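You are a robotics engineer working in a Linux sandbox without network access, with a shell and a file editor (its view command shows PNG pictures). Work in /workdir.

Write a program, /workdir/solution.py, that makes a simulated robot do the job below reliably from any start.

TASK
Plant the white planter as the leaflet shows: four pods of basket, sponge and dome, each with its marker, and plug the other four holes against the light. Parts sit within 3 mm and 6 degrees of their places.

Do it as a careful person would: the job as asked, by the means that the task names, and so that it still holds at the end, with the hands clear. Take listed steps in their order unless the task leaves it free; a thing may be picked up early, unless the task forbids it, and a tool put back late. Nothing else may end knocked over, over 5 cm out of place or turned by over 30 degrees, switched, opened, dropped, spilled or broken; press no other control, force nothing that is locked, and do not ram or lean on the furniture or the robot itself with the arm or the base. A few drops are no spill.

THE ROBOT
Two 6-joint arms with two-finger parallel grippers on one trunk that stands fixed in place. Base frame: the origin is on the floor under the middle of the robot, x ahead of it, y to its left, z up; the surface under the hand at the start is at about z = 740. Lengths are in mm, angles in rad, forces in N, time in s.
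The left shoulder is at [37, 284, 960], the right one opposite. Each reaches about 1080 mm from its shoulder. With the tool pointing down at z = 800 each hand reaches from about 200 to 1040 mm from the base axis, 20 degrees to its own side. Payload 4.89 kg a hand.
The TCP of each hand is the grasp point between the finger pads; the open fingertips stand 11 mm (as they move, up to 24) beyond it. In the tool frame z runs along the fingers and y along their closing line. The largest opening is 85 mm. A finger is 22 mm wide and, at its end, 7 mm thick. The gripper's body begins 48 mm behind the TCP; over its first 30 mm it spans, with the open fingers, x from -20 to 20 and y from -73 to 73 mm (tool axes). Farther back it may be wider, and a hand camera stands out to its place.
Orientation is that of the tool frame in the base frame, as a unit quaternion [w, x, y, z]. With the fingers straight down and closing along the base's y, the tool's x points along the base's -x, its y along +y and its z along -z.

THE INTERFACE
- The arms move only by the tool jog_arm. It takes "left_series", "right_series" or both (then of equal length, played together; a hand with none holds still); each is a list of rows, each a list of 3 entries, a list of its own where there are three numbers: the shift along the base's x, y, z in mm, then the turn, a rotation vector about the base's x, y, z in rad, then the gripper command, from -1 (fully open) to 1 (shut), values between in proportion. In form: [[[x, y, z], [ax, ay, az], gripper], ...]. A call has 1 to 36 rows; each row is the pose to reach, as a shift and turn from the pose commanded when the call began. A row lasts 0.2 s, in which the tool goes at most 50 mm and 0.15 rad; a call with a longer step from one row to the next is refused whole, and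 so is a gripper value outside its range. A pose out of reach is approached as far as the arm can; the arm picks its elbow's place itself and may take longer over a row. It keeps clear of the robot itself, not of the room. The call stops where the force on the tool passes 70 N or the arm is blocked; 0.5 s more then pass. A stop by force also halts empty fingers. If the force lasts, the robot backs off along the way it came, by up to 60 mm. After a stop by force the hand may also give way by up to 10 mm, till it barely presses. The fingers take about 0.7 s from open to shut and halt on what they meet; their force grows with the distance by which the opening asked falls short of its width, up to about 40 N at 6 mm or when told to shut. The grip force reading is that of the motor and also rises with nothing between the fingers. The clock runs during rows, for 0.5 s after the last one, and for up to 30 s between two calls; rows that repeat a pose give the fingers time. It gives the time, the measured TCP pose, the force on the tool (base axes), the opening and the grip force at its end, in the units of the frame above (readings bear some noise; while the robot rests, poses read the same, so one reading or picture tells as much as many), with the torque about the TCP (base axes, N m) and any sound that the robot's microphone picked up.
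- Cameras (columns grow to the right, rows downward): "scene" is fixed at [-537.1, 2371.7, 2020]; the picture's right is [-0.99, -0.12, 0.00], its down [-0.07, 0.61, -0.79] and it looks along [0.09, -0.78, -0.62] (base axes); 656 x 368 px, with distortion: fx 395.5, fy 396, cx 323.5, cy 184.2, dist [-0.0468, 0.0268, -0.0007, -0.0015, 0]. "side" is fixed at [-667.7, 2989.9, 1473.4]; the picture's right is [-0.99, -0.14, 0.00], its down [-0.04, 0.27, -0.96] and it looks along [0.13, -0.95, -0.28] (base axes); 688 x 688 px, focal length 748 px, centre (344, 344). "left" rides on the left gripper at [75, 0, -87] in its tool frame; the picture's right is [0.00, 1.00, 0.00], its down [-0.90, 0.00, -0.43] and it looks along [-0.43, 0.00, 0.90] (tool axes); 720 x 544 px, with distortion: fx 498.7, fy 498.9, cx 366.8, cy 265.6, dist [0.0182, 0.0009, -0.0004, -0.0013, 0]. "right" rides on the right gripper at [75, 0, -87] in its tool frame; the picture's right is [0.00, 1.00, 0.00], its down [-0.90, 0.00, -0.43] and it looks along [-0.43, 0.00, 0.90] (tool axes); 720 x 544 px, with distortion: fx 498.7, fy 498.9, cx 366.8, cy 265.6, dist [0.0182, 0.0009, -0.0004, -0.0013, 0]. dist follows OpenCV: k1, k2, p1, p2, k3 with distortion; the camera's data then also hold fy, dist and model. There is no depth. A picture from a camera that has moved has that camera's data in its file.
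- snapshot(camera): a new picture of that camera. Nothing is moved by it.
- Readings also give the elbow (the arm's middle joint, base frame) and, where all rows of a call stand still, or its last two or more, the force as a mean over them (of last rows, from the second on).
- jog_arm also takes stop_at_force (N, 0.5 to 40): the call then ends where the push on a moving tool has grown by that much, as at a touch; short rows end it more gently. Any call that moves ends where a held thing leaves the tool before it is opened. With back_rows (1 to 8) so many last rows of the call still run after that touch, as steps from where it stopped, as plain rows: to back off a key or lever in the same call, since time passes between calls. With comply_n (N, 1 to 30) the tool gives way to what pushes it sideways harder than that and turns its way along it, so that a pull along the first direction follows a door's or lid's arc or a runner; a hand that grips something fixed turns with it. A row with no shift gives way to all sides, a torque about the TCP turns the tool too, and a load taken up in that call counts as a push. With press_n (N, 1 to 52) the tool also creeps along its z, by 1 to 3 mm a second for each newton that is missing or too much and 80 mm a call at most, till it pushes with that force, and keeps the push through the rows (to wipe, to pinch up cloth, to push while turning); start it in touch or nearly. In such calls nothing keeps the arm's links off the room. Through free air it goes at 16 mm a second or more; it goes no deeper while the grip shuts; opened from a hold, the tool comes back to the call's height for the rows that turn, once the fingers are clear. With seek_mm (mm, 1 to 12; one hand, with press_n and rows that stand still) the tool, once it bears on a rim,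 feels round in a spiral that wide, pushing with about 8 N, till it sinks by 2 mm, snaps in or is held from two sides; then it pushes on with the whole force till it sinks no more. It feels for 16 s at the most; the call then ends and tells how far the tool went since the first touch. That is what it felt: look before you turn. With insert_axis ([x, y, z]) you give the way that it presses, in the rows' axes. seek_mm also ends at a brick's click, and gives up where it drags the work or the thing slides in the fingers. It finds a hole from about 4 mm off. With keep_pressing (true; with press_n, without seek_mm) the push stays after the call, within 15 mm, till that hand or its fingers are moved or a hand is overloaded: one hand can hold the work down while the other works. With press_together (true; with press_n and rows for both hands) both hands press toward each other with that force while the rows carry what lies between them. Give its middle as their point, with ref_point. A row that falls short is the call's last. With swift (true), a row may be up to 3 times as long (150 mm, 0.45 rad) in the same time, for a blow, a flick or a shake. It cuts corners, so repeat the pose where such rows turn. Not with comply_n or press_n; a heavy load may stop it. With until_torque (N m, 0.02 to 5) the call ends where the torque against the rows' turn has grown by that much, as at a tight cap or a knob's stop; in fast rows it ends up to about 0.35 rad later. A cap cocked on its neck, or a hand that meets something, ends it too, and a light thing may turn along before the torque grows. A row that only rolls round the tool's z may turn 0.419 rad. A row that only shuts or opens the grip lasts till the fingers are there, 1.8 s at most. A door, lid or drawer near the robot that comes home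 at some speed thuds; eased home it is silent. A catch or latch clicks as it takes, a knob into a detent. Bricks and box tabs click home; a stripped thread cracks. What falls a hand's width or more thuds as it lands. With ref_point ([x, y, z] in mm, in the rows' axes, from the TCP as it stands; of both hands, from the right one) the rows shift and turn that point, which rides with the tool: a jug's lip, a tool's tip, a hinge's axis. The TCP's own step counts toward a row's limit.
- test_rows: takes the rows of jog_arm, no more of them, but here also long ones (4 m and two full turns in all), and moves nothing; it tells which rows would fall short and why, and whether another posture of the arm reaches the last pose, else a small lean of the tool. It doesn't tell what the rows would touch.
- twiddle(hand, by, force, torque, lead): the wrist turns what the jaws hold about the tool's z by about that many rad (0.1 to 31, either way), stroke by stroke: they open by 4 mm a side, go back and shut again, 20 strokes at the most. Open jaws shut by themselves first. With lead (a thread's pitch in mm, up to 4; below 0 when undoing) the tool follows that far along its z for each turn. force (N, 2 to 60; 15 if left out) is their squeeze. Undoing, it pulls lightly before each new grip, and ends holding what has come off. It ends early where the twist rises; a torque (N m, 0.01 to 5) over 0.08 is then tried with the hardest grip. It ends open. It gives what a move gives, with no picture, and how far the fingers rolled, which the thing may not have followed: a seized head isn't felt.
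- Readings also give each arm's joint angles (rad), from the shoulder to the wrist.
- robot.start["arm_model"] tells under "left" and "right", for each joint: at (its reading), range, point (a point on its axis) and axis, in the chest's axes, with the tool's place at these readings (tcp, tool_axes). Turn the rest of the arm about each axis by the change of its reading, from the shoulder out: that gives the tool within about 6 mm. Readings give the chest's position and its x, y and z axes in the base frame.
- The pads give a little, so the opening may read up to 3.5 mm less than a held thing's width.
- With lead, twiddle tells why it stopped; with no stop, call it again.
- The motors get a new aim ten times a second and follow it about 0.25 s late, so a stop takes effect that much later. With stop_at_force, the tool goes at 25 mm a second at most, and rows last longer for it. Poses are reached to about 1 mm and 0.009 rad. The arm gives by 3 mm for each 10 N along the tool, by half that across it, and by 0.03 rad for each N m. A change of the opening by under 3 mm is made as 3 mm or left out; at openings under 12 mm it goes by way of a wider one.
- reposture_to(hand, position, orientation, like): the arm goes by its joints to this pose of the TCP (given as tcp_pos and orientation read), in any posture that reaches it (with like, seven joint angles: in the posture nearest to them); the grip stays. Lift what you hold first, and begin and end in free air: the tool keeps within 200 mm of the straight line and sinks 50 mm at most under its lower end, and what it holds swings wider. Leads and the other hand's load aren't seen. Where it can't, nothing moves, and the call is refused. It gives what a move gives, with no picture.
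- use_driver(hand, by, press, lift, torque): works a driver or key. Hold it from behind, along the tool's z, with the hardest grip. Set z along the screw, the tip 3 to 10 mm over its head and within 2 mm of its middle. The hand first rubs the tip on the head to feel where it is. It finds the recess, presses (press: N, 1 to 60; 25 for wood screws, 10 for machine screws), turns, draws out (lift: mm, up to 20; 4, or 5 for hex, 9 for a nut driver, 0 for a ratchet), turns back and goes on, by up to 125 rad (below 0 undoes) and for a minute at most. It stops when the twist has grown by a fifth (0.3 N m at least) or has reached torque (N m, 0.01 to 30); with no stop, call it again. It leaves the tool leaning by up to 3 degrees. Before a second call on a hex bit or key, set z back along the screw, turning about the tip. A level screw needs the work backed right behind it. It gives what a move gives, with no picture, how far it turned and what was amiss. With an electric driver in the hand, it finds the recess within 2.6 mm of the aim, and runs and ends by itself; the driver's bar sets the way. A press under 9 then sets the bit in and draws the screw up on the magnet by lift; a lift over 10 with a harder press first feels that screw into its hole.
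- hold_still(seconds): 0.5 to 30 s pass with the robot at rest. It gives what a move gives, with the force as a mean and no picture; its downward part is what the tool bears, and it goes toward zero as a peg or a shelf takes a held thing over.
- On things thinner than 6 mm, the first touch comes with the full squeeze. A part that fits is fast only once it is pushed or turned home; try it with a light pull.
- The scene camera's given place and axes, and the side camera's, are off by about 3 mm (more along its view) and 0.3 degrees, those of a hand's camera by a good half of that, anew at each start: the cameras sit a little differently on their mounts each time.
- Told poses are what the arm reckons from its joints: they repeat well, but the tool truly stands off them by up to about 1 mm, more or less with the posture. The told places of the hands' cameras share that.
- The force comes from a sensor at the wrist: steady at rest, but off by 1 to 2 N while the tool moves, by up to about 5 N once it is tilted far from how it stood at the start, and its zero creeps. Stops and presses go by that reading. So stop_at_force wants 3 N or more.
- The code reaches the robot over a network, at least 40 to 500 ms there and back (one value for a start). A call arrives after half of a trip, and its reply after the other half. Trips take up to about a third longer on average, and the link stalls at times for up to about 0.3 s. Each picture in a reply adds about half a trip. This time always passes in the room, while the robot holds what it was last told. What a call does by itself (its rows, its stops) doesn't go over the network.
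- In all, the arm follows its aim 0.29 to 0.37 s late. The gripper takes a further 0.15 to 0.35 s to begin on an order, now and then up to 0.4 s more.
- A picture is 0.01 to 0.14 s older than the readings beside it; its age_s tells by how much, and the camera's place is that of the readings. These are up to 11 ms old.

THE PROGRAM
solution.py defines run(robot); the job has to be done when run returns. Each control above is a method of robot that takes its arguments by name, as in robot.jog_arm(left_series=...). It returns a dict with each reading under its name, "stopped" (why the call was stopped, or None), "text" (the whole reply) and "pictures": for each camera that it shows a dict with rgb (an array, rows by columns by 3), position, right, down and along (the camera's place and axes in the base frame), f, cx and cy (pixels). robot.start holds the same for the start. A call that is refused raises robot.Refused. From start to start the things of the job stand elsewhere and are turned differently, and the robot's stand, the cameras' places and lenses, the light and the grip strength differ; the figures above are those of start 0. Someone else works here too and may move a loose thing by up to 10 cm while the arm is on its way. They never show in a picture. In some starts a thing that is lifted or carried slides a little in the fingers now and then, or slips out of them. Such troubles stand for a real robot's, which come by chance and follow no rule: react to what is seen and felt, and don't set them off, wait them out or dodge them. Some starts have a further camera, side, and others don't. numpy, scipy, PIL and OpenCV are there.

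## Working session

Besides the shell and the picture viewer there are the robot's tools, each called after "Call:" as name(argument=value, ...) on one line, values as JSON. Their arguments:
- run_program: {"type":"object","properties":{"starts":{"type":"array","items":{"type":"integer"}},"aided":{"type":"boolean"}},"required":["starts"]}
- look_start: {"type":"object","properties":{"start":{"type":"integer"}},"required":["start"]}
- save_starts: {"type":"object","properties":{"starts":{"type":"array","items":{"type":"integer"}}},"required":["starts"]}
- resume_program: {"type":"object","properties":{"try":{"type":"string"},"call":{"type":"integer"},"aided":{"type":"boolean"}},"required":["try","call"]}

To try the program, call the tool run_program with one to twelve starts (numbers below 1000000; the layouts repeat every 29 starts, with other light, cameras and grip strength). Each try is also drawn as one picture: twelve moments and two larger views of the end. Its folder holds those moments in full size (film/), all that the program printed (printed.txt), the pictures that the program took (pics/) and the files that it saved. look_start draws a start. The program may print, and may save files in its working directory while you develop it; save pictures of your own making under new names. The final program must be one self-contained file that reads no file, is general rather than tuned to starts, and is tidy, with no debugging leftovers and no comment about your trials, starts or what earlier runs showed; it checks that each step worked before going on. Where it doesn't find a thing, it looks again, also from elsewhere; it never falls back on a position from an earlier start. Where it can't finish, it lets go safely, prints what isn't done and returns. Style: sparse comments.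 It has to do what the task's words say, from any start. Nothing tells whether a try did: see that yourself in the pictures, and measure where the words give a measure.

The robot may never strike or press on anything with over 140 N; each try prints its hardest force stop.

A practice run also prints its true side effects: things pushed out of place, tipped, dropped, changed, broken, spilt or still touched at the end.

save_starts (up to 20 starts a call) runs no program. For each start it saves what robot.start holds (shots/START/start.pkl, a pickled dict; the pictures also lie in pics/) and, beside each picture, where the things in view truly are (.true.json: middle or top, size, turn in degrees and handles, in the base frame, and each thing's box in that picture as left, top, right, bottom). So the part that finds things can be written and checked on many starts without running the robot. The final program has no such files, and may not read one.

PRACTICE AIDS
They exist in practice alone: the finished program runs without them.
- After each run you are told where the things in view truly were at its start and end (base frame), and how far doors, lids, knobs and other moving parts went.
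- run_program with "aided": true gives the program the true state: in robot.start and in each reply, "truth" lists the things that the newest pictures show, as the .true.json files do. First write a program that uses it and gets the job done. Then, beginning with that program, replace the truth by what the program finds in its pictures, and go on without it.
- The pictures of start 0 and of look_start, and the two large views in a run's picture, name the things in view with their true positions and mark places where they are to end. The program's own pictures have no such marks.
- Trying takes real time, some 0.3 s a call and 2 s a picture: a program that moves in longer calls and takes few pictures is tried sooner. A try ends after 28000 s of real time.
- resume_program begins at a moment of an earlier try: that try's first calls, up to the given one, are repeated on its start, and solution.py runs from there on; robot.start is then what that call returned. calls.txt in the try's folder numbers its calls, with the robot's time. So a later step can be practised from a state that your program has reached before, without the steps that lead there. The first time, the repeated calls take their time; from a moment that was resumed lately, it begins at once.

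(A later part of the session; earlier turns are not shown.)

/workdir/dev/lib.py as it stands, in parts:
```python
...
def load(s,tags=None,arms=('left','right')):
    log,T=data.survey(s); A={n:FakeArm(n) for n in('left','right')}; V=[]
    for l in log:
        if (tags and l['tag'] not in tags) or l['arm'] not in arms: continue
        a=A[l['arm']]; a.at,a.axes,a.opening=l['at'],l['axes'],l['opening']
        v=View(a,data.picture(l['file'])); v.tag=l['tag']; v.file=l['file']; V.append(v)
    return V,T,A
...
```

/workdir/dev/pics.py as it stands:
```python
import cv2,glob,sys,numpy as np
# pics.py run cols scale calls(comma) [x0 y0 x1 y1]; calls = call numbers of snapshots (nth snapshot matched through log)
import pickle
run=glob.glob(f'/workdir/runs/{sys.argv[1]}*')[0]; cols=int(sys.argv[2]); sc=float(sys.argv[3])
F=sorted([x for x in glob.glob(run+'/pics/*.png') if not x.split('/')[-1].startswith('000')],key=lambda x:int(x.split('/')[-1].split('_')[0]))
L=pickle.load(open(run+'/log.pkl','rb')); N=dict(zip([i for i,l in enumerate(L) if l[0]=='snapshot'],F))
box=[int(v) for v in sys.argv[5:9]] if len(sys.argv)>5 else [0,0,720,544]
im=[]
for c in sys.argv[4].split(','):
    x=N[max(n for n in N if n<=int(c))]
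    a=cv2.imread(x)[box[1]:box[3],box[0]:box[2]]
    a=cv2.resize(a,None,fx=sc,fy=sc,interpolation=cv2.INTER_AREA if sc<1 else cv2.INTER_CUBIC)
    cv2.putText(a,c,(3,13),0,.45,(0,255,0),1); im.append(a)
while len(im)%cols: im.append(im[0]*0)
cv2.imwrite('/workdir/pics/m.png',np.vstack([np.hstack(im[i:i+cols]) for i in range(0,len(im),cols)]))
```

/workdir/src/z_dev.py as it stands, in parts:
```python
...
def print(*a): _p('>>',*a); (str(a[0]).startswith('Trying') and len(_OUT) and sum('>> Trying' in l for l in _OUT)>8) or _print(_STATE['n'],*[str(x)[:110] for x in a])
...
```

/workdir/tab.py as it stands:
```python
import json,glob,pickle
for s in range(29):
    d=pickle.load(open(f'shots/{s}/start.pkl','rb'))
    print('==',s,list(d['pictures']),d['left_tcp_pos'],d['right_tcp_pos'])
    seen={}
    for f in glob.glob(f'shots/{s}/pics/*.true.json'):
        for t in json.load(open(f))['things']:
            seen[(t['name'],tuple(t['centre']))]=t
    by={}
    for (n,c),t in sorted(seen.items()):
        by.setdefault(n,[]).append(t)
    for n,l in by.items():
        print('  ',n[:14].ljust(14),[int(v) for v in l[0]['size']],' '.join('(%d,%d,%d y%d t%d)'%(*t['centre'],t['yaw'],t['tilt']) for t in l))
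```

Call:
run_program(starts=[148,149,150,153,154,158,161,162,163,164])

```text
start 148: the program ran to its end; ended at 1260 s after 550 calls; force stops 0; side effects: none; picture: runs/040_start148/film.png
truly, at the start (base frame, mm): white planter middle [717.0, -12.0, 787.0], turned 103.0 degrees; pod basket middle [517.0, 259.0, 752.0], turned 70.0 degrees; sown peat sponge middle [582.0, 286.0, 768.0], turned -5.0 degrees; pod dome middle [568.0, -119.0, 757.0], turned -170.0 degrees; hole plug middle [544.0, -309.0, 751.0], turned -63.0 degrees; basil marker middle [601.0, -384.0, 794.0], turned -90.0 degrees; pod basket middle [673.0, 251.0, 773.0], turned -90.0 degrees; sown peat sponge middle [646.0, 356.0, 768.0], turned -56.0 degrees; pod dome middle [644.0, -249.0, 765.0], turned -64.0 degrees; hole plug middle [673.0, -317.0, 759.0], turned -65.0 degrees; dill marker middle [673.0, -384.0, 794.0], turned -90.0 degrees; pod basket middle [745.0, 251.0, 773.0], turned -90.0 degrees; sown peat sponge middle [745.0, 326.0, 768.0], turned -90.0 degrees; pod dome middle [745.0, -244.0, 765.0], turned -90.0 degrees; hole plug middle [745.0, -317.0, 759.0], turned -40.0 degrees; thyme marker middle [745.0, -384.0, 794.0], turned -90.0 degrees
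truly, at the end (base frame, mm): white planter middle [717.0, -12.0, 787.0], turned 103.0 degrees; pod basket middle [696.0, -64.0, 810.0], turned -165.0 degrees; sown peat sponge middle [774.0, -120.0, 807.0], turned -23.0 degrees; pod dome middle [664.0, 76.0, 844.0], turned -177.0 degrees; hole plug middle [726.0, 89.0, 835.0], turned 103.0 degrees; basil marker middle [767.0, -90.0, 847.0], turned 103.0 degrees; pod basket middle [664.0, 76.0, 810.0], turned -107.0 degrees; sown peat sponge middle [664.0, 76.0, 807.0], turned -75.0 degrees; pod dome middle [697.0, -64.0, 844.0], turned -52.0 degrees; hole plug middle [680.0, 6.0, 835.0], turned 103.0 degrees; dill marker middle [689.0, -34.0, 847.0], turned 103.0 degrees; pod basket middle [742.0, 20.0, 810.0], turned -107.0 degrees; sown peat sponge middle [742.0, 20.0, 807.0], turned -107.0 degrees; pod dome middle [743.0, 21.0, 844.0], turned -66.0 degrees; hole plug middle [758.0, -51.0, 835.0], turned 103.0 degrees; thyme marker middle [735.0, 50.0, 847.0], turned 102.0 degrees
250 Trying again: the dome is no longer where it was
338 Trying again: the dome is no longer where it was

start 149: the program ran to its end; ended at 1113 s after 468 calls; force stops 0; side effects: none; picture: runs/040_start149/film.png
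truly, at the start (base frame, mm): white planter middle [592.0, 8.0, 787.0], turned 9.0 degrees; pod basket middle [468.0, 247.0, 773.0], turned 24.0 degrees; sown peat sponge middle [519.0, 360.0, 768.0], turned -4.0 degrees; pod dome middle [437.0, -223.0, 756.0], turned 63.0 degrees; hole plug middle [501.0, -317.0, 759.0], turned -90.0 degrees; basil marker middle [501.0, -384.0, 794.0], turned -90.0 degrees; pod basket middle [573.0, 251.0, 773.0], turned -90.0 degrees; sown peat sponge middle [573.0, 326.0, 768.0], turned -90.0 degrees; pod dome middle [551.0, -187.0, 760.0], turned 110.0 degrees; hole plug middle [564.0, -284.0, 759.0], turned -88.0 degrees; dill marker middle [573.0, -384.0, 794.0], turned -90.0 degrees; pod basket middle [645.0, 251.0, 773.0], turned -90.0 degrees; sown peat sponge middle [645.0, 326.0, 768.0], turned -90.0 degrees; pod dome middle [604.0, -189.0, 759.0], turned 172.0 degrees; hole plug middle [641.0, -285.0, 759.0], turned -117.0 degrees; thyme marker middle [645.0, -384.0, 794.0], turned -90.0 degrees
truly, at the end (base frame, mm): white planter middle [592.0, 8.0, 787.0], turned 9.0 degrees; pod basket middle [480.0, -42.0, 810.0], turned -9.0 degrees; sown peat sponge middle [480.0, -42.0, 807.0], turned -26.0 degrees; pod dome middle [479.0, -42.0, 844.0], turned 86.0 degrees; hole plug middle [550.0, -32.0, 835.0], turned 9.0 degrees; pod basket middle [541.0, 33.0, 810.0], turned -111.0 degrees; sown peat sponge middle [541.0, 33.0, 807.0], turned -111.0 degrees; pod dome middle [683.0, 54.0, 844.0], turned 78.0 degrees; hole plug middle [469.0, 20.0, 835.0], turned 9.0 degrees; dill marker middle [571.0, 37.0, 847.0], turned 9.0 degrees; pod basket middle [682.0, 55.0, 810.0], turned -111.0 degrees; sown peat sponge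 middle [683.0, 55.0, 807.0], turned -112.0 degrees; pod dome middle [540.0, 32.0, 844.0], turned 114.0 degrees; hole plug middle [693.0, -9.0, 835.0], turned -171.0 degrees; thyme marker middle [652.0, -15.0, 847.0], turned 9.0 degrees; pod basket middle [621.0, -20.0, 810.0], turned -171.0 degrees
307 Trying again: the plug is no longer where it was
353 Trying again: the plug is no longer where it was

start 150: the program ran to its end; ended at 1111 s after 519 calls; force stops 0; side effects: none; picture: runs/040_start150/film.png
truly, at the start (base frame, mm): white planter middle [656.0, -23.0, 787.0], turned -19.0 degrees; pod basket middle [514.0, 182.0, 755.0], turned -32.0 degrees; sown peat sponge middle [588.0, 380.0, 750.0], turned -179.0 degrees; pod dome middle [528.0, -192.0, 760.0], turned -36.0 degrees; hole plug middle [536.0, -311.0, 759.0], turned 66.0 degrees; pod basket middle [623.0, 245.0, 773.0], turned -91.0 degrees; sown peat sponge middle [625.0, 320.0, 768.0], turned -91.0 degrees; pod dome middle [614.0, -212.0, 765.0], turned -156.0 degrees; hole plug middle [623.0, -317.0, 759.0], turned -65.0 degrees; dill marker middle [623.0, -384.0, 794.0], turned -90.0 degrees; pod basket middle [695.0, 244.0, 773.0], turned -91.0 degrees; sown peat sponge middle [729.0, 378.0, 750.0], turned -3.0 degrees; pod dome middle [702.0, -189.0, 759.0], turned -13.0 degrees; hole plug middle [695.0, -317.0, 759.0], turned -40.0 degrees; thyme marker middle [695.0, -384.0, 794.0], turned -90.0 degrees; pod basket middle [767.0, 243.0, 773.0], turned -91.0 degrees
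truly, at the end (base frame, mm): white planter middle [656.0, -23.0, 787.0], turned -19.0 degrees; pod basket middle [758.0, -25.0, 810.0], turned -75.0 degrees; sown peat sponge middle [669.0, -61.0, 807.0], turned 92.0 degrees; pod dome middle [759.0, -24.0, 844.0], turned -108.0 degrees; hole plug middle [737.0, -86.0, 835.0], turned -19.0 degrees; pod basket middle [534.0, -14.0, 810.0], turned -126.0 degrees; sown peat sponge middle [533.0, -14.0, 807.0], turned -126.0 degrees; pod dome middle [534.0, -14.0, 844.0], turned -129.0 degrees; hole plug middle [602.0, -37.0, 835.0], turned -19.0 degrees; pod basket middle [622.0, 23.0, 810.0], turned -111.0 degrees; sown peat sponge middle [758.0, -25.0, 807.0], turned -117.0 degrees; pod dome middle [668.0, -62.0, 844.0], turned -79.0 degrees; hole plug middle [690.0, -2.0, 835.0], turned -19.0 degrees; thyme marker middle [698.0, -72.0, 847.0], turned -20.0 degrees; pod basket middle [668.0, -61.0, 810.0], turned -126.0 degrees; sown peat sponge middle [622.0, 23.0, 807.0], turned -111.0 degrees
519 Not done: the mint marker at hole 8

start 153: the program ran to its end; ended at 1837 s after 776 calls; force stops 0; side effects: none; picture: runs/040_start153/film.png
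truly, at the start (base frame, mm): white planter middle [520.0, 2.0, 787.0], turned -90.0 degrees; pod basket middle [367.0, 230.0, 773.0], turned -47.0 degrees; sown peat sponge middle [437.0, 382.0, 750.0], turned 23.0 degrees; pod dome middle [372.0, -164.0, 756.0], turned 140.0 degrees; hole plug middle [377.0, -303.0, 759.0], turned 33.0 degrees; basil marker middle [408.0, -407.0, 794.0], turned -87.0 degrees; pod basket middle [473.0, 251.0, 773.0], turned -90.0 degrees; sown peat sponge middle [473.0, 326.0, 768.0], turned -90.0 degrees; pod dome middle [472.0, -263.0, 765.0], turned -87.0 degrees; hole plug middle [476.0, -336.0, 759.0], turned -62.0 degrees; dill marker middle [480.0, -403.0, 794.0], turned -87.0 degrees; pod basket middle [586.0, 188.0, 755.0], turned 171.0 degrees; sown peat sponge middle [545.0, 326.0, 768.0], turned -90.0 degrees; pod dome middle [553.0, -181.0, 757.0], turned -161.0 degrees; hole plug middle [548.0, -332.0, 759.0], turned -37.0 degrees; thyme marker middle [552.0, -399.0, 794.0], turned -87.0 degrees
truly, at the end (base frame, mm): white planter middle [520.0, 2.0, 787.0], turned -90.0 degrees; pod basket middle [489.0, 121.0, 810.0], turned -60.0 degrees; sown peat sponge middle [552.0, -95.0, 807.0], turned -61.0 degrees; pod dome middle [488.0, -22.0, 844.0], turned 158.0 degrees; hole plug middle [488.0, 49.0, 835.0], turned 90.0 degrees; pod basket middle [488.0, -23.0, 810.0], turned -120.0 degrees; pod dome middle [552.0, -95.0, 844.0], turned -71.0 degrees; hole plug middle [552.0, 121.0, 835.0], turned 90.0 degrees; pod basket middle [551.0, -95.0, 810.0], turned -162.0 degrees; pod dome middle [553.0, -181.0, 757.0], turned -161.0 degrees; hole plug middle [552.0, -23.0, 835.0], turned 90.0 degrees; pod basket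 middle [552.0, 49.0, 810.0], turned 5.0 degrees; mint marker middle [551.0, -126.0, 847.0], turned -91.0 degrees; dome board middle [512.0, -326.0, 759.0], turned -87.0 degrees; basket board middle [509.0, 286.0, 752.0], turned -90.0 degrees
634 Trying again: the plug slipped out of the fingers
653 Trying again: the plug slipped out of the fingers
776 Not done: the dome at hole 1

start 154: the program ran to its end; ended at 1520 s after 686 calls; force stops 0; side effects: none; picture: runs/040_start154/film.png
truly, at the start (base frame, mm): white planter middle [539.0, -52.0, 787.0], turned -8.0 degrees; pod basket middle [368.0, 167.0, 752.0], turned -76.0 degrees; sown peat sponge middle [411.0, 247.0, 768.0], turned -179.0 degrees; pod dome middle [395.0, -257.0, 757.0], turned 144.0 degrees; hole plug middle [417.0, -368.0, 759.0], turned 154.0 degrees; basil marker middle [451.0, -434.0, 794.0], turned -90.0 degrees; pod basket middle [510.0, 137.0, 755.0], turned -95.0 degrees; sown peat sponge middle [512.0, 306.0, 768.0], turned 160.0 degrees; pod dome middle [520.0, -242.0, 760.0], turned -129.0 degrees; hole plug middle [523.0, -367.0, 759.0], turned -65.0 degrees; dill marker middle [523.0, -434.0, 794.0], turned -90.0 degrees; pod basket middle [595.0, 201.0, 773.0], turned -90.0 degrees; sown peat sponge middle [595.0, 276.0, 768.0], turned -90.0 degrees; pod dome middle [604.0, -241.0, 760.0], turned -150.0 degrees; hole plug middle [595.0, -367.0, 759.0], turned -40.0 degrees; thyme marker middle [595.0, -434.0, 794.0], turned -90.0 degrees
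truly, at the end (base frame, mm): white planter middle [539.0, -52.0, 787.0], turned -8.0 degrees; pod basket middle [640.0, -34.0, 810.0], turned 132.0 degrees; sown peat sponge middle [416.0, -67.0, 807.0], turned 125.0 degrees; pod dome middle [417.0, -66.0, 844.0], turned 163.0 degrees; hole plug middle [631.0, -97.0, 835.0], turned 172.0 degrees; basil marker middle [448.0, -71.0, 847.0], turned -8.0 degrees; pod basket middle [559.0, -87.0, 810.0], turned -37.0 degrees; sown peat sponge middle [497.0, -13.0, 807.0], turned 125.0 degrees; pod dome middle [498.0, -13.0, 844.0], turned -176.0 degrees; hole plug middle [426.0, -3.0, 835.0], turned -8.0 degrees; dill marker middle [528.0, -19.0, 847.0], turned -8.0 degrees; pod basket middle [416.0, -67.0, 810.0], turned -128.0 degrees; sown peat sponge middle [559.0, -87.0, 807.0], turned -145.0 degrees; pod dome middle [640.0, -34.0, 844.0], turned 164.0 degrees; hole plug middle [488.0, -78.0, 835.0], turned -8.0 degrees; thyme marker middle [590.0, -92.0, 847.0], turned -9.0 degrees
358 Trying again: the plug slipped out of the fingers
438 Trying again: the basil marker slipped out of the fingers
578 Trying again: the thyme marker slipped out of the fingers

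start 158: the program ran to its end; ended at 1114 s after 495 calls; force stops 0; side effects: none; picture: runs/040_start158/film.png
truly, at the start (base frame, mm): white planter middle [463.0, -11.0, 787.0], turned -88.0 degrees; pod basket middle [305.0, 233.0, 752.0], turned -64.0 degrees; sown peat sponge middle [361.0, 310.0, 768.0], turned 93.0 degrees; hole plug middle [364.0, -313.0, 759.0], turned -25.0 degrees; pod basket middle [473.0, 251.0, 773.0], turned -90.0 degrees; sown peat sponge middle [473.0, 326.0, 768.0], turned -90.0 degrees; pod dome middle [473.0, -241.0, 765.0], turned -92.0 degrees; hole plug middle [470.0, -314.0, 759.0], turned -67.0 degrees; pod basket middle [548.0, 218.0, 773.0], turned 89.0 degrees; sown peat sponge middle [585.0, 384.0, 750.0], turned 166.0 degrees; pod dome middle [544.0, -244.0, 765.0], turned -92.0 degrees; hole plug middle [542.0, -317.0, 759.0], turned -42.0 degrees; thyme marker middle [540.0, -384.0, 794.0], turned -92.0 degrees; pod basket middle [638.0, 160.0, 764.0], turned 65.0 degrees; sown peat sponge middle [635.0, 287.0, 768.0], turned -74.0 degrees; pod dome middle [616.0, -246.0, 765.0], turned -92.0 degrees
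truly, at the end (base frame, mm): white planter middle [463.0, -11.0, 787.0], turned -88.0 degrees; pod basket middle [498.0, -107.0, 810.0], turned 114.0 degrees; sown peat sponge middle [427.0, 105.0, 807.0], turned 88.0 degrees; hole plug middle [428.0, 35.0, 835.0], turned 92.0 degrees; pod basket middle [427.0, 106.0, 810.0], turned -118.0 degrees; sown peat sponge middle [493.0, 36.0, 807.0], turned -118.0 degrees; pod dome middle [498.0, -106.0, 844.0], turned -75.0 degrees; hole plug middle [490.0, 109.0, 835.0], turned 92.0 degrees; pod basket middle [493.0, 37.0, 810.0], turned 61.0 degrees; sown peat sponge middle [499.0, -106.0, 807.0], turned 54.0 degrees; pod dome middle [493.0, 37.0, 844.0], turned -60.0 degrees; hole plug middle [495.0, -35.0, 835.0], turned 92.0 degrees; pod basket middle [432.0, -37.0, 810.0], turned 27.0 degrees; sown peat sponge middle [432.0, -38.0, 807.0], turned -105.0 degrees; pod dome middle [426.0, 106.0, 844.0], turned -45.0 degrees; hole plug middle [435.0, -110.0, 835.0], turned 93.0 degrees

start 161: the program ran to its end; ended at 1409 s after 585 calls; force stops 0; side effects: none; picture: runs/040_start161/film.png
truly, at the start (base frame, mm): white planter middle [649.0, -50.0, 787.0], turned -94.0 degrees; pod basket middle [518.0, 189.0, 773.0], turned 35.0 degrees; sown peat sponge middle [483.0, 285.0, 750.0], turned 94.0 degrees; pod dome middle [511.0, -238.0, 757.0], turned -64.0 degrees; hole plug middle [494.0, -370.0, 751.0], turned 106.0 degrees; basil marker middle [551.0, -434.0, 794.0], turned -90.0 degrees; pod basket middle [623.0, 201.0, 773.0], turned -90.0 degrees; sown peat sponge middle [651.0, 333.0, 750.0], turned 162.0 degrees; pod dome middle [623.0, -294.0, 765.0], turned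 -90.0 degrees; hole plug middle [604.0, -368.0, 759.0], turned 115.0 degrees; dill marker middle [623.0, -434.0, 794.0], turned -90.0 degrees; pod basket middle [700.0, 168.0, 773.0], turned 139.0 degrees; sown peat sponge middle [691.0, 331.0, 750.0], turned 0.0 degrees; pod dome middle [682.0, -263.0, 765.0], turned 11.0 degrees; hole plug middle [695.0, -367.0, 759.0], turned -40.0 degrees; thyme marker middle [695.0, -434.0, 794.0], turned -90.0 degrees
truly, at the end (base frame, mm): white planter middle [649.0, -50.0, 787.0], turned -94.0 degrees; pod basket middle [627.0, 72.0, 810.0], turned 16.0 degrees; sown peat sponge middle [684.0, -5.0, 807.0], turned -82.0 degrees; pod dome middle [615.0, -73.0, 844.0], turned -70.0 degrees; hole plug middle [690.0, 66.0, 835.0], turned -94.0 degrees; basil marker middle [624.0, 40.0, 847.0], turned -95.0 degrees; pod basket middle [615.0, -72.0, 810.0], turned -124.0 degrees; sown peat sponge middle [672.0, -149.0, 807.0], turned -23.0 degrees; pod dome middle [673.0, -148.0, 844.0], turned -80.0 degrees; hole plug middle [621.0, -1.0, 835.0], turned -94.0 degrees; dill marker middle [682.0, -37.0, 847.0], turned -94.0 degrees; pod basket middle [684.0, -5.0, 810.0], turned 86.0 degrees; sown peat sponge middle [615.0, -72.0, 807.0], turned -138.0 degrees; pod dome middle [683.0, -5.0, 844.0], turned 78.0 degrees; hole plug middle [678.0, -78.0, 835.0], turned 85.0 degrees; thyme marker middle [613.0, -104.0, 847.0], turned -95.0 degrees
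472 Trying again: the thyme marker slipped out of the fingers
492 Trying again: the thyme marker slipped out of the fingers

start 162: the program ran to its end; ended at 1281 s after 576 calls; force stops 0; side effects: none; picture: runs/040_start162/film.png
truly, at the start (base frame, mm): white planter middle [750.0, -12.0, 787.0], turned -97.0 degrees; pod basket middle [575.0, 215.0, 773.0], turned -149.0 degrees; sown peat sponge middle [559.0, 389.0, 750.0], turned 165.0 degrees; pod dome middle [614.0, -144.0, 756.0], turned -99.0 degrees; hole plug middle [575.0, -275.0, 759.0], turned -145.0 degrees; basil marker middle [594.0, -385.0, 794.0], turned -94.0 degrees; pod basket middle [687.0, 295.0, 773.0], turned 121.0 degrees; sown peat sponge middle [648.0, 371.0, 759.0], turned 128.0 degrees; pod dome middle [675.0, -249.0, 765.0], turned -94.0 degrees; hole plug middle [670.0, -322.0, 759.0], turned -69.0 degrees; dill marker middle [666.0, -389.0, 794.0], turned -94.0 degrees; pod basket middle [758.0, 188.0, 755.0], turned -145.0 degrees; sown peat sponge middle [704.0, 358.0, 768.0], turned -83.0 degrees; pod dome middle [747.0, -254.0, 765.0], turned -94.0 degrees; hole plug middle [742.0, -327.0, 759.0], turned -44.0 degrees; thyme marker middle [738.0, -394.0, 794.0], turned -94.0 degrees
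truly, at the end (base frame, mm): white planter middle [750.0, -12.0, 787.0], turned -97.0 degrees; pod basket middle [733.0, 111.0, 810.0], turned -151.0 degrees; sown peat sponge middle [770.0, -111.0, 807.0], turned -20.0 degrees; pod dome middle [733.0, 110.0, 844.0], turned -161.0 degrees; hole plug middle [724.0, 38.0, 835.0], turned -97.0 degrees; basil marker middle [729.0, 80.0, 847.0], turned -97.0 degrees; pod basket middle [715.0, -32.0, 810.0], turned 98.0 degrees; sown peat sponge middle [733.0, 110.0, 807.0], turned 45.0 degrees; pod dome middle [716.0, -32.0, 844.0], turned -72.0 degrees; hole plug middle [780.0, -40.0, 835.0], turned 83.0 degrees; dill marker middle [783.0, 1.0, 847.0], turned -97.0 degrees; pod basket middle [770.0, -112.0, 810.0], turned -50.0 degrees; sown peat sponge middle [715.0, -33.0, 807.0], turned -99.0 degrees; pod dome middle [770.0, -112.0, 844.0], turned -88.0 degrees; hole plug middle [706.0, -103.0, 835.0], turned 84.0 degrees; thyme marker middle [712.0, -63.0, 847.0], turned -97.0 degrees
456 Trying again: the plug slipped out of the fingers

start 163: the program ran to its end; ended at 1145 s after 508 calls; force stops 0; side effects: none; picture: runs/040_start163/film.png
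truly, at the start (base frame, mm): white planter middle [605.0, 6.0, 787.0], turned -87.0 degrees; pod basket middle [501.0, 251.0, 773.0], turned -90.0 degrees; sown peat sponge middle [460.0, 332.0, 768.0], turned 166.0 degrees; pod dome middle [467.0, -176.0, 756.0], turned -19.0 degrees; hole plug middle [448.0, -333.0, 755.0], turned 50.0 degrees; basil marker middle [501.0, -384.0, 794.0], turned -90.0 degrees; pod basket middle [563.0, 192.0, 764.0], turned -87.0 degrees; sown peat sponge middle [584.0, 358.0, 768.0], turned 55.0 degrees; pod dome middle [563.0, -205.0, 765.0], turned 128.0 degrees; hole plug middle [573.0, -317.0, 759.0], turned -65.0 degrees; dill marker middle [573.0, -384.0, 794.0], turned -90.0 degrees; pod basket middle [645.0, 251.0, 773.0], turned -90.0 degrees; sown peat sponge middle [655.0, 387.0, 750.0], turned 174.0 degrees; pod dome middle [640.0, -188.0, 759.0], turned 101.0 degrees; hole plug middle [645.0, -317.0, 759.0], turned -40.0 degrees; thyme marker middle [645.0, -384.0, 794.0], turned -90.0 degrees
truly, at the end (base frame, mm): white planter middle [605.0, 6.0, 787.0], turned -87.0 degrees; pod basket middle [568.0, 123.0, 810.0], turned -102.0 degrees; sown peat sponge middle [568.0, 123.0, 807.0], turned 157.0 degrees; pod dome middle [642.0, -89.0, 844.0], turned -60.0 degrees; hole plug middle [579.0, -93.0, 835.0], turned 94.0 degrees; basil marker middle [569.0, 92.0, 847.0], turned -87.0 degrees; pod basket middle [635.0, 55.0, 810.0], turned -47.0 degrees; sown peat sponge middle [576.0, -21.0, 807.0], turned 25.0 degrees; pod dome middle [575.0, -21.0, 844.0], turned 112.0 degrees; hole plug middle [631.0, 126.0, 835.0], turned 92.0 degrees; dill marker middle [636.0, 23.0, 847.0], turned -87.0 degrees;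 pod basket middle [575.0, -21.0, 810.0], turned -118.0 degrees; sown peat sponge middle [642.0, -89.0, 807.0], turned 12.0 degrees; pod dome middle [568.0, 123.0, 844.0], turned 58.0 degrees; hole plug middle [572.0, 52.0, 835.0], turned 93.0 degrees; thyme marker middle [576.0, -52.0, 847.0], turned -87.0 degrees
285 Trying again: the fingers met something on the way to the dome

start 164: the program ran to its end; ended at 1410 s after 604 calls; force stops 0; side effects: none; picture: runs/040_start164/film.png
truly, at the start (base frame, mm): white planter middle [513.0, -7.0, 787.0], turned -14.0 degrees; pod basket middle [401.0, 251.0, 773.0], turned -90.0 degrees; sown peat sponge middle [399.0, 355.0, 768.0], turned -86.0 degrees; pod basket middle [473.0, 251.0, 773.0], turned -90.0 degrees; sown peat sponge middle [510.0, 381.0, 750.0], turned 175.0 degrees; pod basket middle [524.0, 184.0, 755.0], turned 20.0 degrees; sown peat sponge middle [566.0, 355.0, 768.0], turned 166.0 degrees; pod dome middle [563.0, -189.0, 757.0], turned -77.0 degrees; hole plug middle [545.0, -317.0, 759.0], turned -40.0 degrees; thyme marker middle [545.0, -384.0, 794.0], turned -90.0 degrees; pod basket middle [639.0, 186.0, 755.0], turned 161.0 degrees; sown peat sponge middle [617.0, 326.0, 768.0], turned -90.0 degrees; pod dome middle [617.0, -244.0, 765.0], turned -90.0 degrees; hole plug middle [617.0, -317.0, 759.0], turned -15.0 degrees; mint marker middle [617.0, -384.0, 794.0], turned -90.0 degrees; dome board middle [509.0, -309.0, 759.0], turned -90.0 degrees
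truly, at the end (base frame, mm): white planter middle [513.0, -7.0, 787.0], turned -14.0 degrees; pod basket middle [390.0, -8.0, 810.0], turned -146.0 degrees; sown peat sponge middle [390.0, -8.0, 807.0], turned -112.0 degrees; pod dome middle [615.0, 0.0, 844.0], turned 142.0 degrees; hole plug middle [599.0, -62.0, 835.0], turned -15.0 degrees; basil marker middle [420.0, -16.0, 847.0], turned -15.0 degrees; pod basket middle [476.0, 36.0, 810.0], turned -119.0 degrees; sown peat sponge middle [615.0, 0.0, 807.0], turned 21.0 degrees; dill marker middle [505.0, 29.0, 847.0], turned -15.0 degrees; pod basket middle [529.0, -44.0, 810.0], turned 112.0 degrees; sown peat sponge middle [477.0, 37.0, 807.0], turned 132.0 degrees; hole plug middle [545.0, 17.0, 835.0], turned -14.0 degrees; thyme marker middle [559.0, -51.0, 847.0], turned -14.0 degrees; pod basket middle [614.0, 0.0, 810.0], turned 122.0 degrees; sown peat sponge middle [529.0, -45.0, 807.0], turned -119.0 degrees; mint marker middle [645.0, -8.0, 847.0], turned -14.0 degrees
332 Trying again: the dome is no longer where it was
340 Trying again: the dome is no longer where it was
```

```bash
cd /workdir; grep -E "scan|calib" runs/040_start150/dev.txt | cut -c1-420; tail -32 runs/040_start150/dev.txt | grep -v in_place | cut -c1-150 | head -24; python dev/tab.py 5 2>/dev/null | head -0; ls shots | head -3; ls shots/$(ls shots | head -1)
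```

```text
[16 27] calibrate [655.8 -23.1 -19.6] [ 1.4  2.  -1.5] dict_values([0, 3, 4, 7])
[23 40] scan right [ 658. -309.  -90.] dome(613,-211 t0 m0.10) dome(528,-192 t35 m0.08) plug(694,-317 t0 m0.10) plug(535,-310 t0 m0.08) plug(766,-317 t0 m0.12) dome(766,-243 t0 m0.10) plug(622,-316 t0 m0.09) dome(701,-189 t23 m0.09) mint(766,-383 t0 m0.24) thym(694,-383 t0 m0.21) dill(622,-383 t0 m0.25) basi(550,-383 t0 m0.22)
[30 69] calibrate [656.6 -22.7 -19.3] [-0.3  0.5  0.4] dict_values([0, 3, 4, 7])
[37 82] scan left [659. 280. -91.] spon(624,319 t0 m0.27) spon(729,378 t83 m0.15) spon(589,380 t86 m0.17) spon(767,317 t0 m0.21) bask(695,244 t0 m0.06) bask(767,243 t0 m0.07) bask(623,245 t0 m0.06) bask(514,182 t77 m0.09) dome(613,-211 t0 m0.10) dome(528,-192 t35 m0.08) plug(694,-317 t0 m0.10) plug(535,-310 t0 m0.08) plug(766,-317 t0 m0.12) dome(766,-243 t0 m0.10) plug(622,-316 t0 m0.09) dome(701,-189 t23 m0.09) mint
[494 1052] deck [0.12 0.43 0.04] 242
[494 1052] look_around right [787. -36. 832.] 7s mint(787,-35 t0 m0.26)
[498 1064] examine mint m [787.5, -35.6, 847.0] t0 az0 m0.24 sunk 
[502 1072] deck [-0.1  -0.4  -0.03] 158
[517 1103] deck [-0.03  0.41 -0.01] 241
[517 1103] look_around right [787. -36. 832.] 8s mint(787,-35 t0 m0.26)
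[519 1111] >> Not done: the mint marker at hole 8
[519 1111] end real 746s cpu 90s
0
1
10
pics
start.pkl
```

```bash
cd /workdir && sed -n 1,335p src/f_room.py
```

```text
# ---------------------------------------------------------------- the room as the robot knows it

def block_distance(local, block):
    """The signed distance from a block's sides, for points in the frame of its fixture."""
    return corner_distance(abs(local[..., 0] - block.u) - block.half_u + block.corner,
                           abs(local[..., 1]) - block.half_v + block.corner) - block.corner


class Room:
    """Where the table, the planter, the boards, the leaflet and the parts are."""

    def __init__(self, views, planter):
        self.planter, self.table = planter, find_table(views)
        self.loose, self.set, self.decoys, self.boards = [], set(), [], {}
        behind = (GROUND[..., 0] > planter[0] + 120) & (GROUND[..., 0] < self.table[:, 0].max())
        self.leaflet = find_leaflet(views, [view.outline(self.planter_corners()) for view in views],
                                    behind & (abs(GROUND[..., 1] - planter[1]) < 250))
        for side in (1, -1):
            self.find_board(views, side)

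    def find_board(self, views, side):
        blocks = BASKET_BOARD if side > 0 else DOME_BOARD
        pose, contrast = find_board(views, [self.cover(view) for view in views], blocks,
                                    (GROUND[..., 1] - self.planter[1]) * side > 120)
        if contrast > 0.35 or side not in self.boards:
            self.boards[side] = blocks, pose

    def align_marker_rack(self):
        """The markers that stand in the rack show its place better than its own ends do."""
        blocks, pose = self.boards[-1]
        slots = placed(grid([75], [-108, -36, 36, 108], 0), pose)[:, :2]
        offsets = [min(part.p[:2] - slots, key=norm) for part in self.loose if part.kind.hue and part.tilt < 5]
        offsets = [offset for offset in offsets if norm(offset) < 30]
        if len(offsets) > 1:
            self.boards[-1] = blocks, pose + np.r_[np.median(offsets, axis=0), 0]

    def deck_middle(self):
        return np.array([*self.planter[:2], DECK])

    def refit_planter(self, views, reaches, doubt):
        """Corrects the planter's pose; gives how many of its edges fit."""
        covered = [view.outlines(self.parts() + ([view.arm.carried(*view.tool)] if view.arm.held else []), grow=5)
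                   for view in views]
        pose, count = fit_planter(views, self.planter, reaches, covered=covered, doubt=doubt)
        if count >= 20:
            self.planter = pose
        return count

    def on_deck(self, part):
        return bool(self.level(part.p) == DECK and part.p[2] > DECK - 30)

    def seated(self, kind, site):
        """The part as it stands when it is in its place."""
        p = placed((SLOTS if kind.hue else HOLES)[[site]], self.planter)[0]
        floor = DECK + 2.5 * (kind in (SPONGE, DOME))
        return Part(kind, [p[0], p[1], kind.seat], turn(Z, self.planter[2]), floor - kind.seat)

    def site_of(self, part, sites):
        """The one of the sites in which the part already sits as it should, or None."""
        for site in sites:
            seated = self.seated(part.kind, site)
            askew = angle(part.R[:, 0], seated.R[:, 0]) if part.kind.plate else 0
            if norm(part.p - seated.p) < 2.8 and part.tilt < 5 and min(askew, 180 - askew) < 4:
                return site
        return None

    def in_place(self, views, kind, site):
        """Whether the views show such a part in the site."""
        part = self.seated(kind, site)
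        mouth = np.array([*part.p[:2], DECK + 2.5])
        if kind is SPONGE:
            tint, hidden = peat_tint(views, mouth)
            self._dbg = np.round([tint, hidden], 2)
            return tint > 0.28 and hidden < 0.1 and self.in_place(views, BASKET, site)
        others = [other for other in self.parts() if norm((other.p - part.p)[:2]) > 5]
        foot = mouth + 23.5 * RING if kind is DOME else mouth + 10 * RING if kind.hue else None
        share = edge_share(views, part, others, 1.5 if foot is None else 2.4, foot)
        self._dbg = round(share, 2)
        return share > (0.71 if kind is DOME else 0.68)

    def parts(self, but=None):
        in_place = [self.seated(KINDS[name], site) for name, site in sorted(self.set) if name != SPONGE.name]
        return [part for part in self.loose if part is not but] + in_place

    def planter_corners(self):
        return placed(np.vstack([rounded_box(158.5, 76, 32, z, 12)[0] for z in (TABLE, RIM)]), self.planter)

    def leaflet_corners(self):
        ends = [-LEAFLET_HALF_WIDTH, LEAFLET_HALF_WIDTH]
        return placed(np.vstack([leaflet_face(ends, TABLE), leaflet_face(ends, LEAFLET_TOP),
                                 grid(ends, [LEAFLET_HALF_DEPTH], TABLE)]), self.leaflet)

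    def cover(self, view):
        """The pixels that show the planter, the leaflet or what lies beyond the table."""
        return (view.outline(self.planter_corners(), grow=3) | view.outline(self.leaflet_corners(), grow=6)
                | ~view.outline(self.table))

    def discs(self, view, centres, radius):
        return np.any([view.outline(placed(centre + radius * RING, self.planter)) for centre in centres], axis=0)

    def bare_deck(self, view, others):
        """The pixels that should show nothing but the plain grey of the deck."""
        deck = view.outline(placed(rounded_box(152, 69.5, 28, DECK, 12)[0], self.planter))
        return deck & ~(view.hidden | view.outlines(others, grow=4) | self.discs(view, HOLES, HOLE_RADIUS + 1.5)
                        | self.discs(view, SLOTS, RING_RADIUS + 1.5))

    def evidence(self, view, kind, others=(), high=False):
        """How much each pixel speaks for such a part, NaN where that can't be told; high: above the deck."""
        image, hidden, taken = against_wood(view, kind), self.cover(view), view.outlines(others, grow=2)
        if not high or kind in ROUND:
            return view.seen(image, hidden | taken)
        bare = self.bare_deck(view, others)
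        image = np.where(hidden, against_deck(view, kind, bare), image)
        if kind.hue:
            return view.seen(image, self.discs(view, SLOTS, RING_RADIUS + 1.5) | taken & (image < 0.5))
        return view.seen(image, hidden & ~bare | taken)

    def blocks(self):
        return [([PLANTER], self.planter)] + list(self.boards.values())

    def level(self, points, margin=0.0):
        """The height of what lies under these points, the fixtures grown by the margin."""
        level = np.full(np.shape(points)[:-1], TABLE)
        for blocks, pose in self.blocks():
            local = within(points, pose)
            for block in blocks:
                level = np.where(block_distance(local, block) < margin, np.maximum(level, block.top), level)
        return level

    def leeway(self, kind, middles):
        """How far a part with this middle may dip below the deck, into its holes."""
        apart = np.linalg.norm(middles[..., None, :2] - placed(HOLES, self.planter)[:, :2], axis=-1).min(axis=-1)
        return np.where(apart < 14, 47 if kind is BASKET else 11, 9 * (apart < 30))

    def unsupported(self, part):
        """By how much the part would hover over, or be sunk into, what it stands on."""
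        points = part.points()
        sunk = (self.level(points, -4) - points[:, 2]).max() - self.leeway(part.kind, part.p)
        return max(sunk, (points[:, 2] - self.level(points, 4)).min(), 0)

    def leaflet_distance(self, points):
        u, v, z = np.moveaxis(within(points, self.leaflet), -1, 0)
        face = ((z - TABLE) * LEAFLET_SLOPE - LEAFLET_HALF_DEPTH - v) / np.hypot(1, LEAFLET_SLOPE)
        return corner_distance(abs(u) - LEAFLET_HALF_WIDTH, np.maximum(face, z - LEAFLET_TOP)) - 8

    def planter_distance(self, points):
        side, z = block_distance(within(points, self.planter), PLANTER), points[..., 2]
        return np.minimum(corner_distance(side, z - DECK), corner_distance(abs(side + 2) - 2, z - RIM))

    def distance(self, points, parts):
        """How far the points are from everything that the arm must not touch."""
        x, y, z = np.moveaxis(points, -1, 0)
        gaps = [z - TABLE, y - self.table[:, 1].min() - 10, corner_distance(np.hypot(x, y) - 130, z - 1100),
                self.leaflet_distance(points), self.planter_distance(points)]
        for blocks, pose in self.boards.values():
            local = within(points, pose)
            gaps += [corner_distance(block_distance(local, block) - 1.5, z - block.top) for block in blocks]
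        return np.minimum(np.min(gaps, axis=0), parts_distance(points, parts, 110))

    def standing(self, kind, spot):
        """The ways in which a part could stand upright at the spot: on a surface or sunk in a rack."""
        for level in {float(self.level(spot, margin)) for margin in (-6, 6)}:
            in_rack = BOARD < level < DECK
            if kind.hue and level > BOARD:
                yield from (Part(kind, [*spot[:2], level + 15], turn(Z, yaw), -15) for yaw in (-90, -45, 0, 45))
            elif not kind.hue:
                yield Part(kind, [*spot[:2], level + kind.half], np.eye(3))
                if in_rack and kind in (BASKET, SPONGE):
                    yield Part(kind, [*spot[:2], BOARD + kind.half], np.eye(3), level - BOARD - kind.half)
        for site in range(len(HOLES) * (kind is not SPONGE)):
            if norm((self.seated(kind, site).p - spot)[:2]) < 10:
                yield self.seated(kind, site)

    def lying(self, kind, spot):
        """The ways in which a marker could lie across the spot, its flag flat or on edge."""
        model, levels = Part(kind, spot, np.eye(3)), {float(self.level(spot, margin)) for margin in (-6, 6)}
        for level, azimuth, along in itertools.product(levels, range(0, 360, 12), (-30, -10, 10, 30)):
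            for tilt, height, side in ((94, 4.8, heading(azimuth + 90)), (80, 10, Z)):
                axis = leaning(azimuth, tilt)
                yield model.moved(np.r_[(spot - along * axis)[:2], level + height], pointing(axis, side))

    def fit_part(self, views, images, kind, spot, tries=6):
        """The resting pose near the spot that fits the pictures best; upright unless they speak against it."""
        guesses = list(poses_to_try(kind, spot))
        coarse = [Patch(view, image, guesses[0], 64) for view, image in zip(views, images)]
        guesses.sort(key=lambda guess: unexplained(coarse, guess))
        distinct = []
        for guess in guesses:
            if len(distinct) < tries and all(angle(guess.axis, other.axis) > 40 for other in distinct):
                distinct.append(guess)
        flat = sorted(self.lying(kind, spot), key=lambda guess: unexplained(coarse, guess))[:4] if kind.hue else []

        def cost(part, patches):
            area = sum(patch.draw(part).sum() * patch.mm ** 2 for patch in patches)
            doubt = 0.025 + 0.015 * max(self.unsupported(part) - 2, 0) if part.tilt > 0.01 else 0
            doubt += 0.06 * (0.01 < part.tilt < 12) - 0.06 * (abs(part.tilt - 94) < 0.01)
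            return unexplained(patches, part) + doubt * area

        def improved(part, patches, blurs, resting):
            slides = np.eye(6)[[0, 1, 5] if kind.hue else [0, 1]] * [1, 1, 1, 1, 1, 0.15 if part.tilt < 45 else 0.03]
            return fit_outline(patches, part, slides if resting else free_moves(part), blurs)

        fits = []
        for resting, group in ((True, list(self.standing(kind, spot)) + flat), (False, distinct + flat[:1])):
            group = [improved(guess, coarse, (3, 3, 2, 2, 1.5, 1.5), resting) for guess in group]
            fits += [(fit, resting) for fit in sorted(group, key=lambda fit: cost(fit, coarse))[:2]]
        centre = min((fit for fit, _ in fits), key=lambda fit: cost(fit, coarse))
        fine = [Patch(view, image, centre, 128) for view, image in zip(views, images)]
        part = min((improved(fit, fine, (1.2, 0.8, 0.8), resting) for fit, resting in fits),
                   key=lambda fit: cost(fit, fine))
        part.misfit = misfit(fine, part)
        hovering = (part.points()[:, 2] - self.level(part.points())).min()
        if abs(hovering) < 2 and part.cut == -99:
            part.p[2] -= hovering
        if kind.hue and part.R[1, 0] > 0:
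            part.R = part.R @ turn(Z, 180)
        return fin_direction(views, part) if kind is PLUG else part

    def rim_guesses(self, rims, spots, pivot, axes, count):
        """The most promising guesses, unlike each other, of a part whose axis is at these spots at the pivot's height."""
        radii, heights = np.vstack(rims.kind.profile).T
        low, high, found = self.level(spots, -18), self.level(spots, 18 + abs(pivot)), []
        for some in np.array_split(axes, min(len(axes), len(axes) * len(spots) // 10000 + 1)):
            upward = some[:, 2:]
            lowest = spots[:, 2] + ((heights - pivot) * upward - radii * np.sqrt(1 - upward ** 2)).min(axis=1)[:, None]
            leeway = self.leeway(rims.kind, spots - pivot * some[:, None])
            axis, spot = np.nonzero((lowest > low - 3 - leeway) & (lowest < high + 6))
            if len(spot):
                guesses = np.column_stack([spots[spot] + (rims.height - pivot) * some[axis], 20 * some[axis]])
                found.append(np.column_stack([rims.score(guesses, 2.2), guesses]))
        found = np.vstack([np.zeros((0, 7)), *found])
        guesses = found[np.argsort(-found[:, 0])[:20000], 1:]
        for _ in range(count):
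            if len(guesses):
                yield guesses[0]
                guesses = guesses[np.linalg.norm(guesses - guesses[0], axis=1) > 8]

    def fit_rims(self, rims, guesses, patches=(), others=()):
        """The part whose rims fit best, and whose outline fits the patches or, without any, the views' edges."""
        def cost(fit):
            part, score = fit
            if patches:
                part.misfit = misfit(patches, part)
            else:
                part.dbg = round(score, 2)
                part.misfit = 1.2 - (score + edge_share(rims.views, part, others, 0.5)) * 0.6
            return 2 * part.misfit - score + 0.03 * max(self.unsupported(part) - 1.5, 0)
        return min((rims.refined(guess) for guess in guesses), key=cost)[0]

    def fit_closely(self, views, images, part):
        """The pose of a part that the views show from near by.

        The outline of a dome or a plug is nearly round and leaves its axis in doubt; its rims settle that."""
        kind, others, rims_alone = part.kind, self.parts(but=part), part.kind in ROUND and self.on_deck(part)
        if not rims_alone:
            part = self.fit_part(views, images, kind, part.p)
            if kind not in (DOME, PLUG):
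                return part
        rims = Rims(views, kind)
        patches = [] if rims_alone else [Patch(view, image, part, 128) for view, image in zip(views, images)]
        pivot = rims.height * rims_alone
        shells = [np.zeros(3), 2 * sphere(8), 4 * sphere(20)] + [7 * sphere(50), 10 * sphere(90)] * rims_alone
        spots = part.p + pivot * part.axis + np.vstack(shells)
        guesses = [rims.guess(part), *self.rim_guesses(rims, spots, pivot, sphere(900), 20)]
        best = self.fit_rims(rims, guesses, patches, others)
        if patches and part.tilt < 0.01 and best.tilt < 4.5 and norm(best.p - part.p) < 3:
            return part
        if best.tilt < 4.5 and abs(best.p[2] - kind.seat) < 2:
            return best.moved(np.r_[rims.guess(best)[:2], kind.seat], pointing(Z, best.R[:, 0]))
        return best

    def follow(self, view, part):
        """The part as a last look before the grasp shows it."""
        patch = [Patch(view, self.evidence(view, part.kind, self.parts(but=part)), part, 128)]
        seen = fit_outline(patch, part, np.eye(6)[:2], (2, 1.2, 0.8, 0.8), stiffness=1.0)
        doubt = misfit(patch, seen)
        if doubt > (0.92 if part.kind.hue else 0.7) or norm(seen.p - part.p) > 5:
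            raise Setback(f"the {part.kind.name} is no longer where it was")
        return seen if doubt < 0.25 else part

    def find_by_rims(self, views, kind, around):
        """Against the deck and its holes, only its rims give a round part away."""
        others = self.parts()
        rims = Rims(views, kind, [self.bare_deck(view, others) for view in views])
        levels = np.arange(1.5, 50 if kind is BASKET else 30, 3.75)
        spots = placed(np.vstack([grid(np.arange(-148, 149, 4), np.arange(-68, 69, 4), DECK + z) for z in levels]),
                       self.planter)
        spots = rims.busiest(spots[np.linalg.norm((spots - around)[:, :2], axis=1) < 130], 3500)
        guesses = list(self.rim_guesses(rims, spots, rims.height, np.vstack([Z, sphere(140)[1:-1], -Z]), 24))
        if guesses:
            part = self.fit_rims(rims, guesses, others=others)
            if part.misfit < 0.58 and not self.refuted(part):
                self.loose.append(part)

    def refuted(self, part):
        """Whether close looks have twice shown that what seemed such a part here is none."""
        return sum(decoy.kind is part.kind and norm(decoy.p - part.p) < 25 for decoy in self.decoys) > 1

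    def lacking(self, kind):
        return self.left_of(kind) - len(self.loose_of(kind))

    def missing(self):
        return [kind for kind in KINDS.values() if self.lacking(kind) > 0]

    def find_parts(self, views, kinds, high=False):
        """Adds the loose parts of these kinds that their colours give away, on the table or, if high, on the deck."""
        floor = DECK if high else TABLE
        for family in (*zip(MARKERS), *[ROUND] * (not high), [SPONGE]):
            look = DOME if family is ROUND else family[0]
            if not any(kind in kinds for kind in family):
                continue
            images = [self.evidence(view, look, self.parts(), high) for view in views]
            if look.hue:
                spots = spots_of(views, [thickened(image, 9) for image in images], floor + np.r_[3, 20:90:15], 5)
            else:
                spots = spots_of(views, images, floor + np.r_[6:60:10], 7)
            for spot in spots[:6 * len(family)]:
                known = self.loose_of(look) if look.hue else self.parts()
                if parts_distance(spot, known, 60) < 6 or high and self.level(spot) < DECK:
                    continue
                kind = family[0] if len(family) == 1 else kind_by_brightness(views, images, spot)
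                part = self.fit_part(views, images, kind, spot, tries=4)
                if (kind in kinds and part.misfit < 0.6 and parts_distance(part.p, known, 60) > 4
                        and (part.cut > -99 or self.unsupported(part) < 9) and not self.refuted(part)):
                    self.loose.append(part)
        for kind in kinds:
            for surplus in sorted(self.loose_of(kind), key=lambda part: part.misfit)[self.left_of(kind):]:
                self.loose.remove(surplus)

    def loose_of(self, kind):
        return [part for part in self.loose if part.kind is kind]

    def left_of(self, kind):
        """How many parts of this kind are not yet in place."""
        return (1 if kind.hue else 4) - sum(name == kind.name for name, _ in self.set)
```

```bash
cd /workdir && grep -n -i "mint" runs/040_start150/dev.txt | grep -v -E "scan" | cut -c1-170; tail -22 runs/040_start150/dev.txt | cut -c1-140; grep -n -A26 "^def edge_share" src/e_parts.py
```

```text
143:[437 929] examine mint m [767.0, -383.1, 794.0] t0 az0 m0.22 sunk 
148:[450 957] release mint m [786.7, -35.5, 847.0] t0 az153 m0.00 F [-1.0, -1.0, 3.2] w2.9
157:[460 975] in_place mint marker 7 False 0.61 
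158:[465 988] in_place mint marker 7 False 0.63 
160:[471 1000] look_around right [787. -36. 832.] 9s mint(787,-35 t0 m0.26)
166:[475 1013] examine mint m [787.2, -35.5, 847.0] t0 az0 m0.24 sunk 
175:[483 1028] in_place mint marker 7 False 0.58 
176:[488 1040] in_place mint marker 7 False 0.6 
178:[494 1052] look_around right [787. -36. 832.] 7s mint(787,-35 t0 m0.26)
184:[498 1064] examine mint m [787.5, -35.6, 847.0] t0 az0 m0.24 sunk 
193:[506 1079] in_place mint marker 7 False 0.57 
194:[511 1091] in_place mint marker 7 False 0.61 
196:[517 1103] look_around right [787. -36. 832.] 8s mint(787,-35 t0 m0.26)
202:[519 1111] >> Not done: the mint marker at hole 8
[494 1052] in_place plug 6 True 0.86 
[494 1052] in_place thyme marker 4 True 0.88 
[498 1064] examine mint m [787.5, -35.6, 847.0] t0 az0 m0.24 sunk 
[502 1072] deck [-0.1  -0.4  -0.03] 158
[502 1072] in_place basil marker 0 True 0.79 
[502 1072] in_place dill marker 3 False 0.61 
[506 1079] in_place dill marker 3 True 0.83 
[506 1079] in_place dome 0 True 0.85 
[506 1079] in_place dome 3 True 0.78 
[506 1079] in_place dome 4 True 0.93 
[506 1079] in_place dome 7 True 0.88 
[506 1079] in_place mint marker 7 False 0.57 
[511 1091] in_place mint marker 7 False 0.61 
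[517 1103] deck [-0.03  0.41 -0.01] 241
[517 1103] look_around right [787. -36. 832.] 8s mint(787,-35 t0 m0.26)
[517 1103] in_place plug 1 True 0.89 
[517 1103] in_place plug 2 True 0.83 
[517 1103] in_place plug 5 True 0.83 
[517 1103] in_place plug 6 True 0.88 
[517 1103] in_place thyme marker 4 True 0.93 
[519 1111] >> Not done: the mint marker at hole 8
[519 1111] end real 746s cpu 90s
290:def edge_share(views, part, others, play, foot=None):
291-    """The share of the part's outline, beyond the foot, that shows as an edge, the part being off by play at most."""
292-    steps = np.arange(-3.6, 3.7, 0.4)
293-    shifts = play * np.vstack([np.zeros(3), 0.5 * circle(6), circle(12)])
294-    hits = []
295-    for view in views:
296-        mask = view.outlines([part]).astype(np.float32)
297-        border = (mask > cv2.erode(mask, np.ones((3, 3)))) & (True if foot is None else ~view.outline(foot))
298-        outward = -unit(np.dstack(np.gradient(blur(mask, 1.5)))[border][:, ::-1])
299-        scale = view.focal[0] / norm(part.p - view.at)
300-        lines = np.argwhere(border)[:, None, ::-1] + outward[:, None] * steps[:, None] * scale
301-        hidden = view.outlines([other for other in others if norm(other.p - view.at) < norm(part.p - view.at)], grow=2)
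302-        if len(lines):
303-            slope = np.linalg.norm([np.gradient(sample(view.seen(image, hidden), lines), steps, axis=1)
304-                                    for image in (view.light, view.pale, view.green)], axis=0)
305-            expected = outward @ (view.project(part.p + shifts) - view.project(part.p)).T / scale
306-            peaks = (slope >= ndimage.maximum_filter1d(slope, 7)) & (slope > np.maximum(0.04, 0.3 * slope.max(1)[:, None]))
307-            found = (peaks[..., None] & (abs(steps[:, None] - expected[:, None]) < 1.0)).any(axis=1)
308-            hits += list(found[np.isfinite(slope).all(axis=1)])
309-    return np.mean(hits, axis=0).max() if len(hits) > 40 else 0.0
310-
311-
312-def peat_tint(views, mouth):
313-    """How much browner than a basket's flange the inside of its mouth is, and what share of the flange peat hides."""
314-    inside = np.vstack([mouth - 4 * Z + radius * RING for radius in (3, 5, 7)])
315-    tints, hidden = [], [0]
316-    for view in views:
```

```bash
cd /workdir && python dev/pics.py 040_start150 2 0.7 $(python - <<'E'
import pickle
L=pickle.load(open('/workdir/runs/040_start150/log.pkl','rb'))
s=[i for i,l in enumerate(L) if l[0]=='snapshot' and 478<i<495]
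print(','.join(map(str,s[:4])))
E
)
```

```text
(no output)
```

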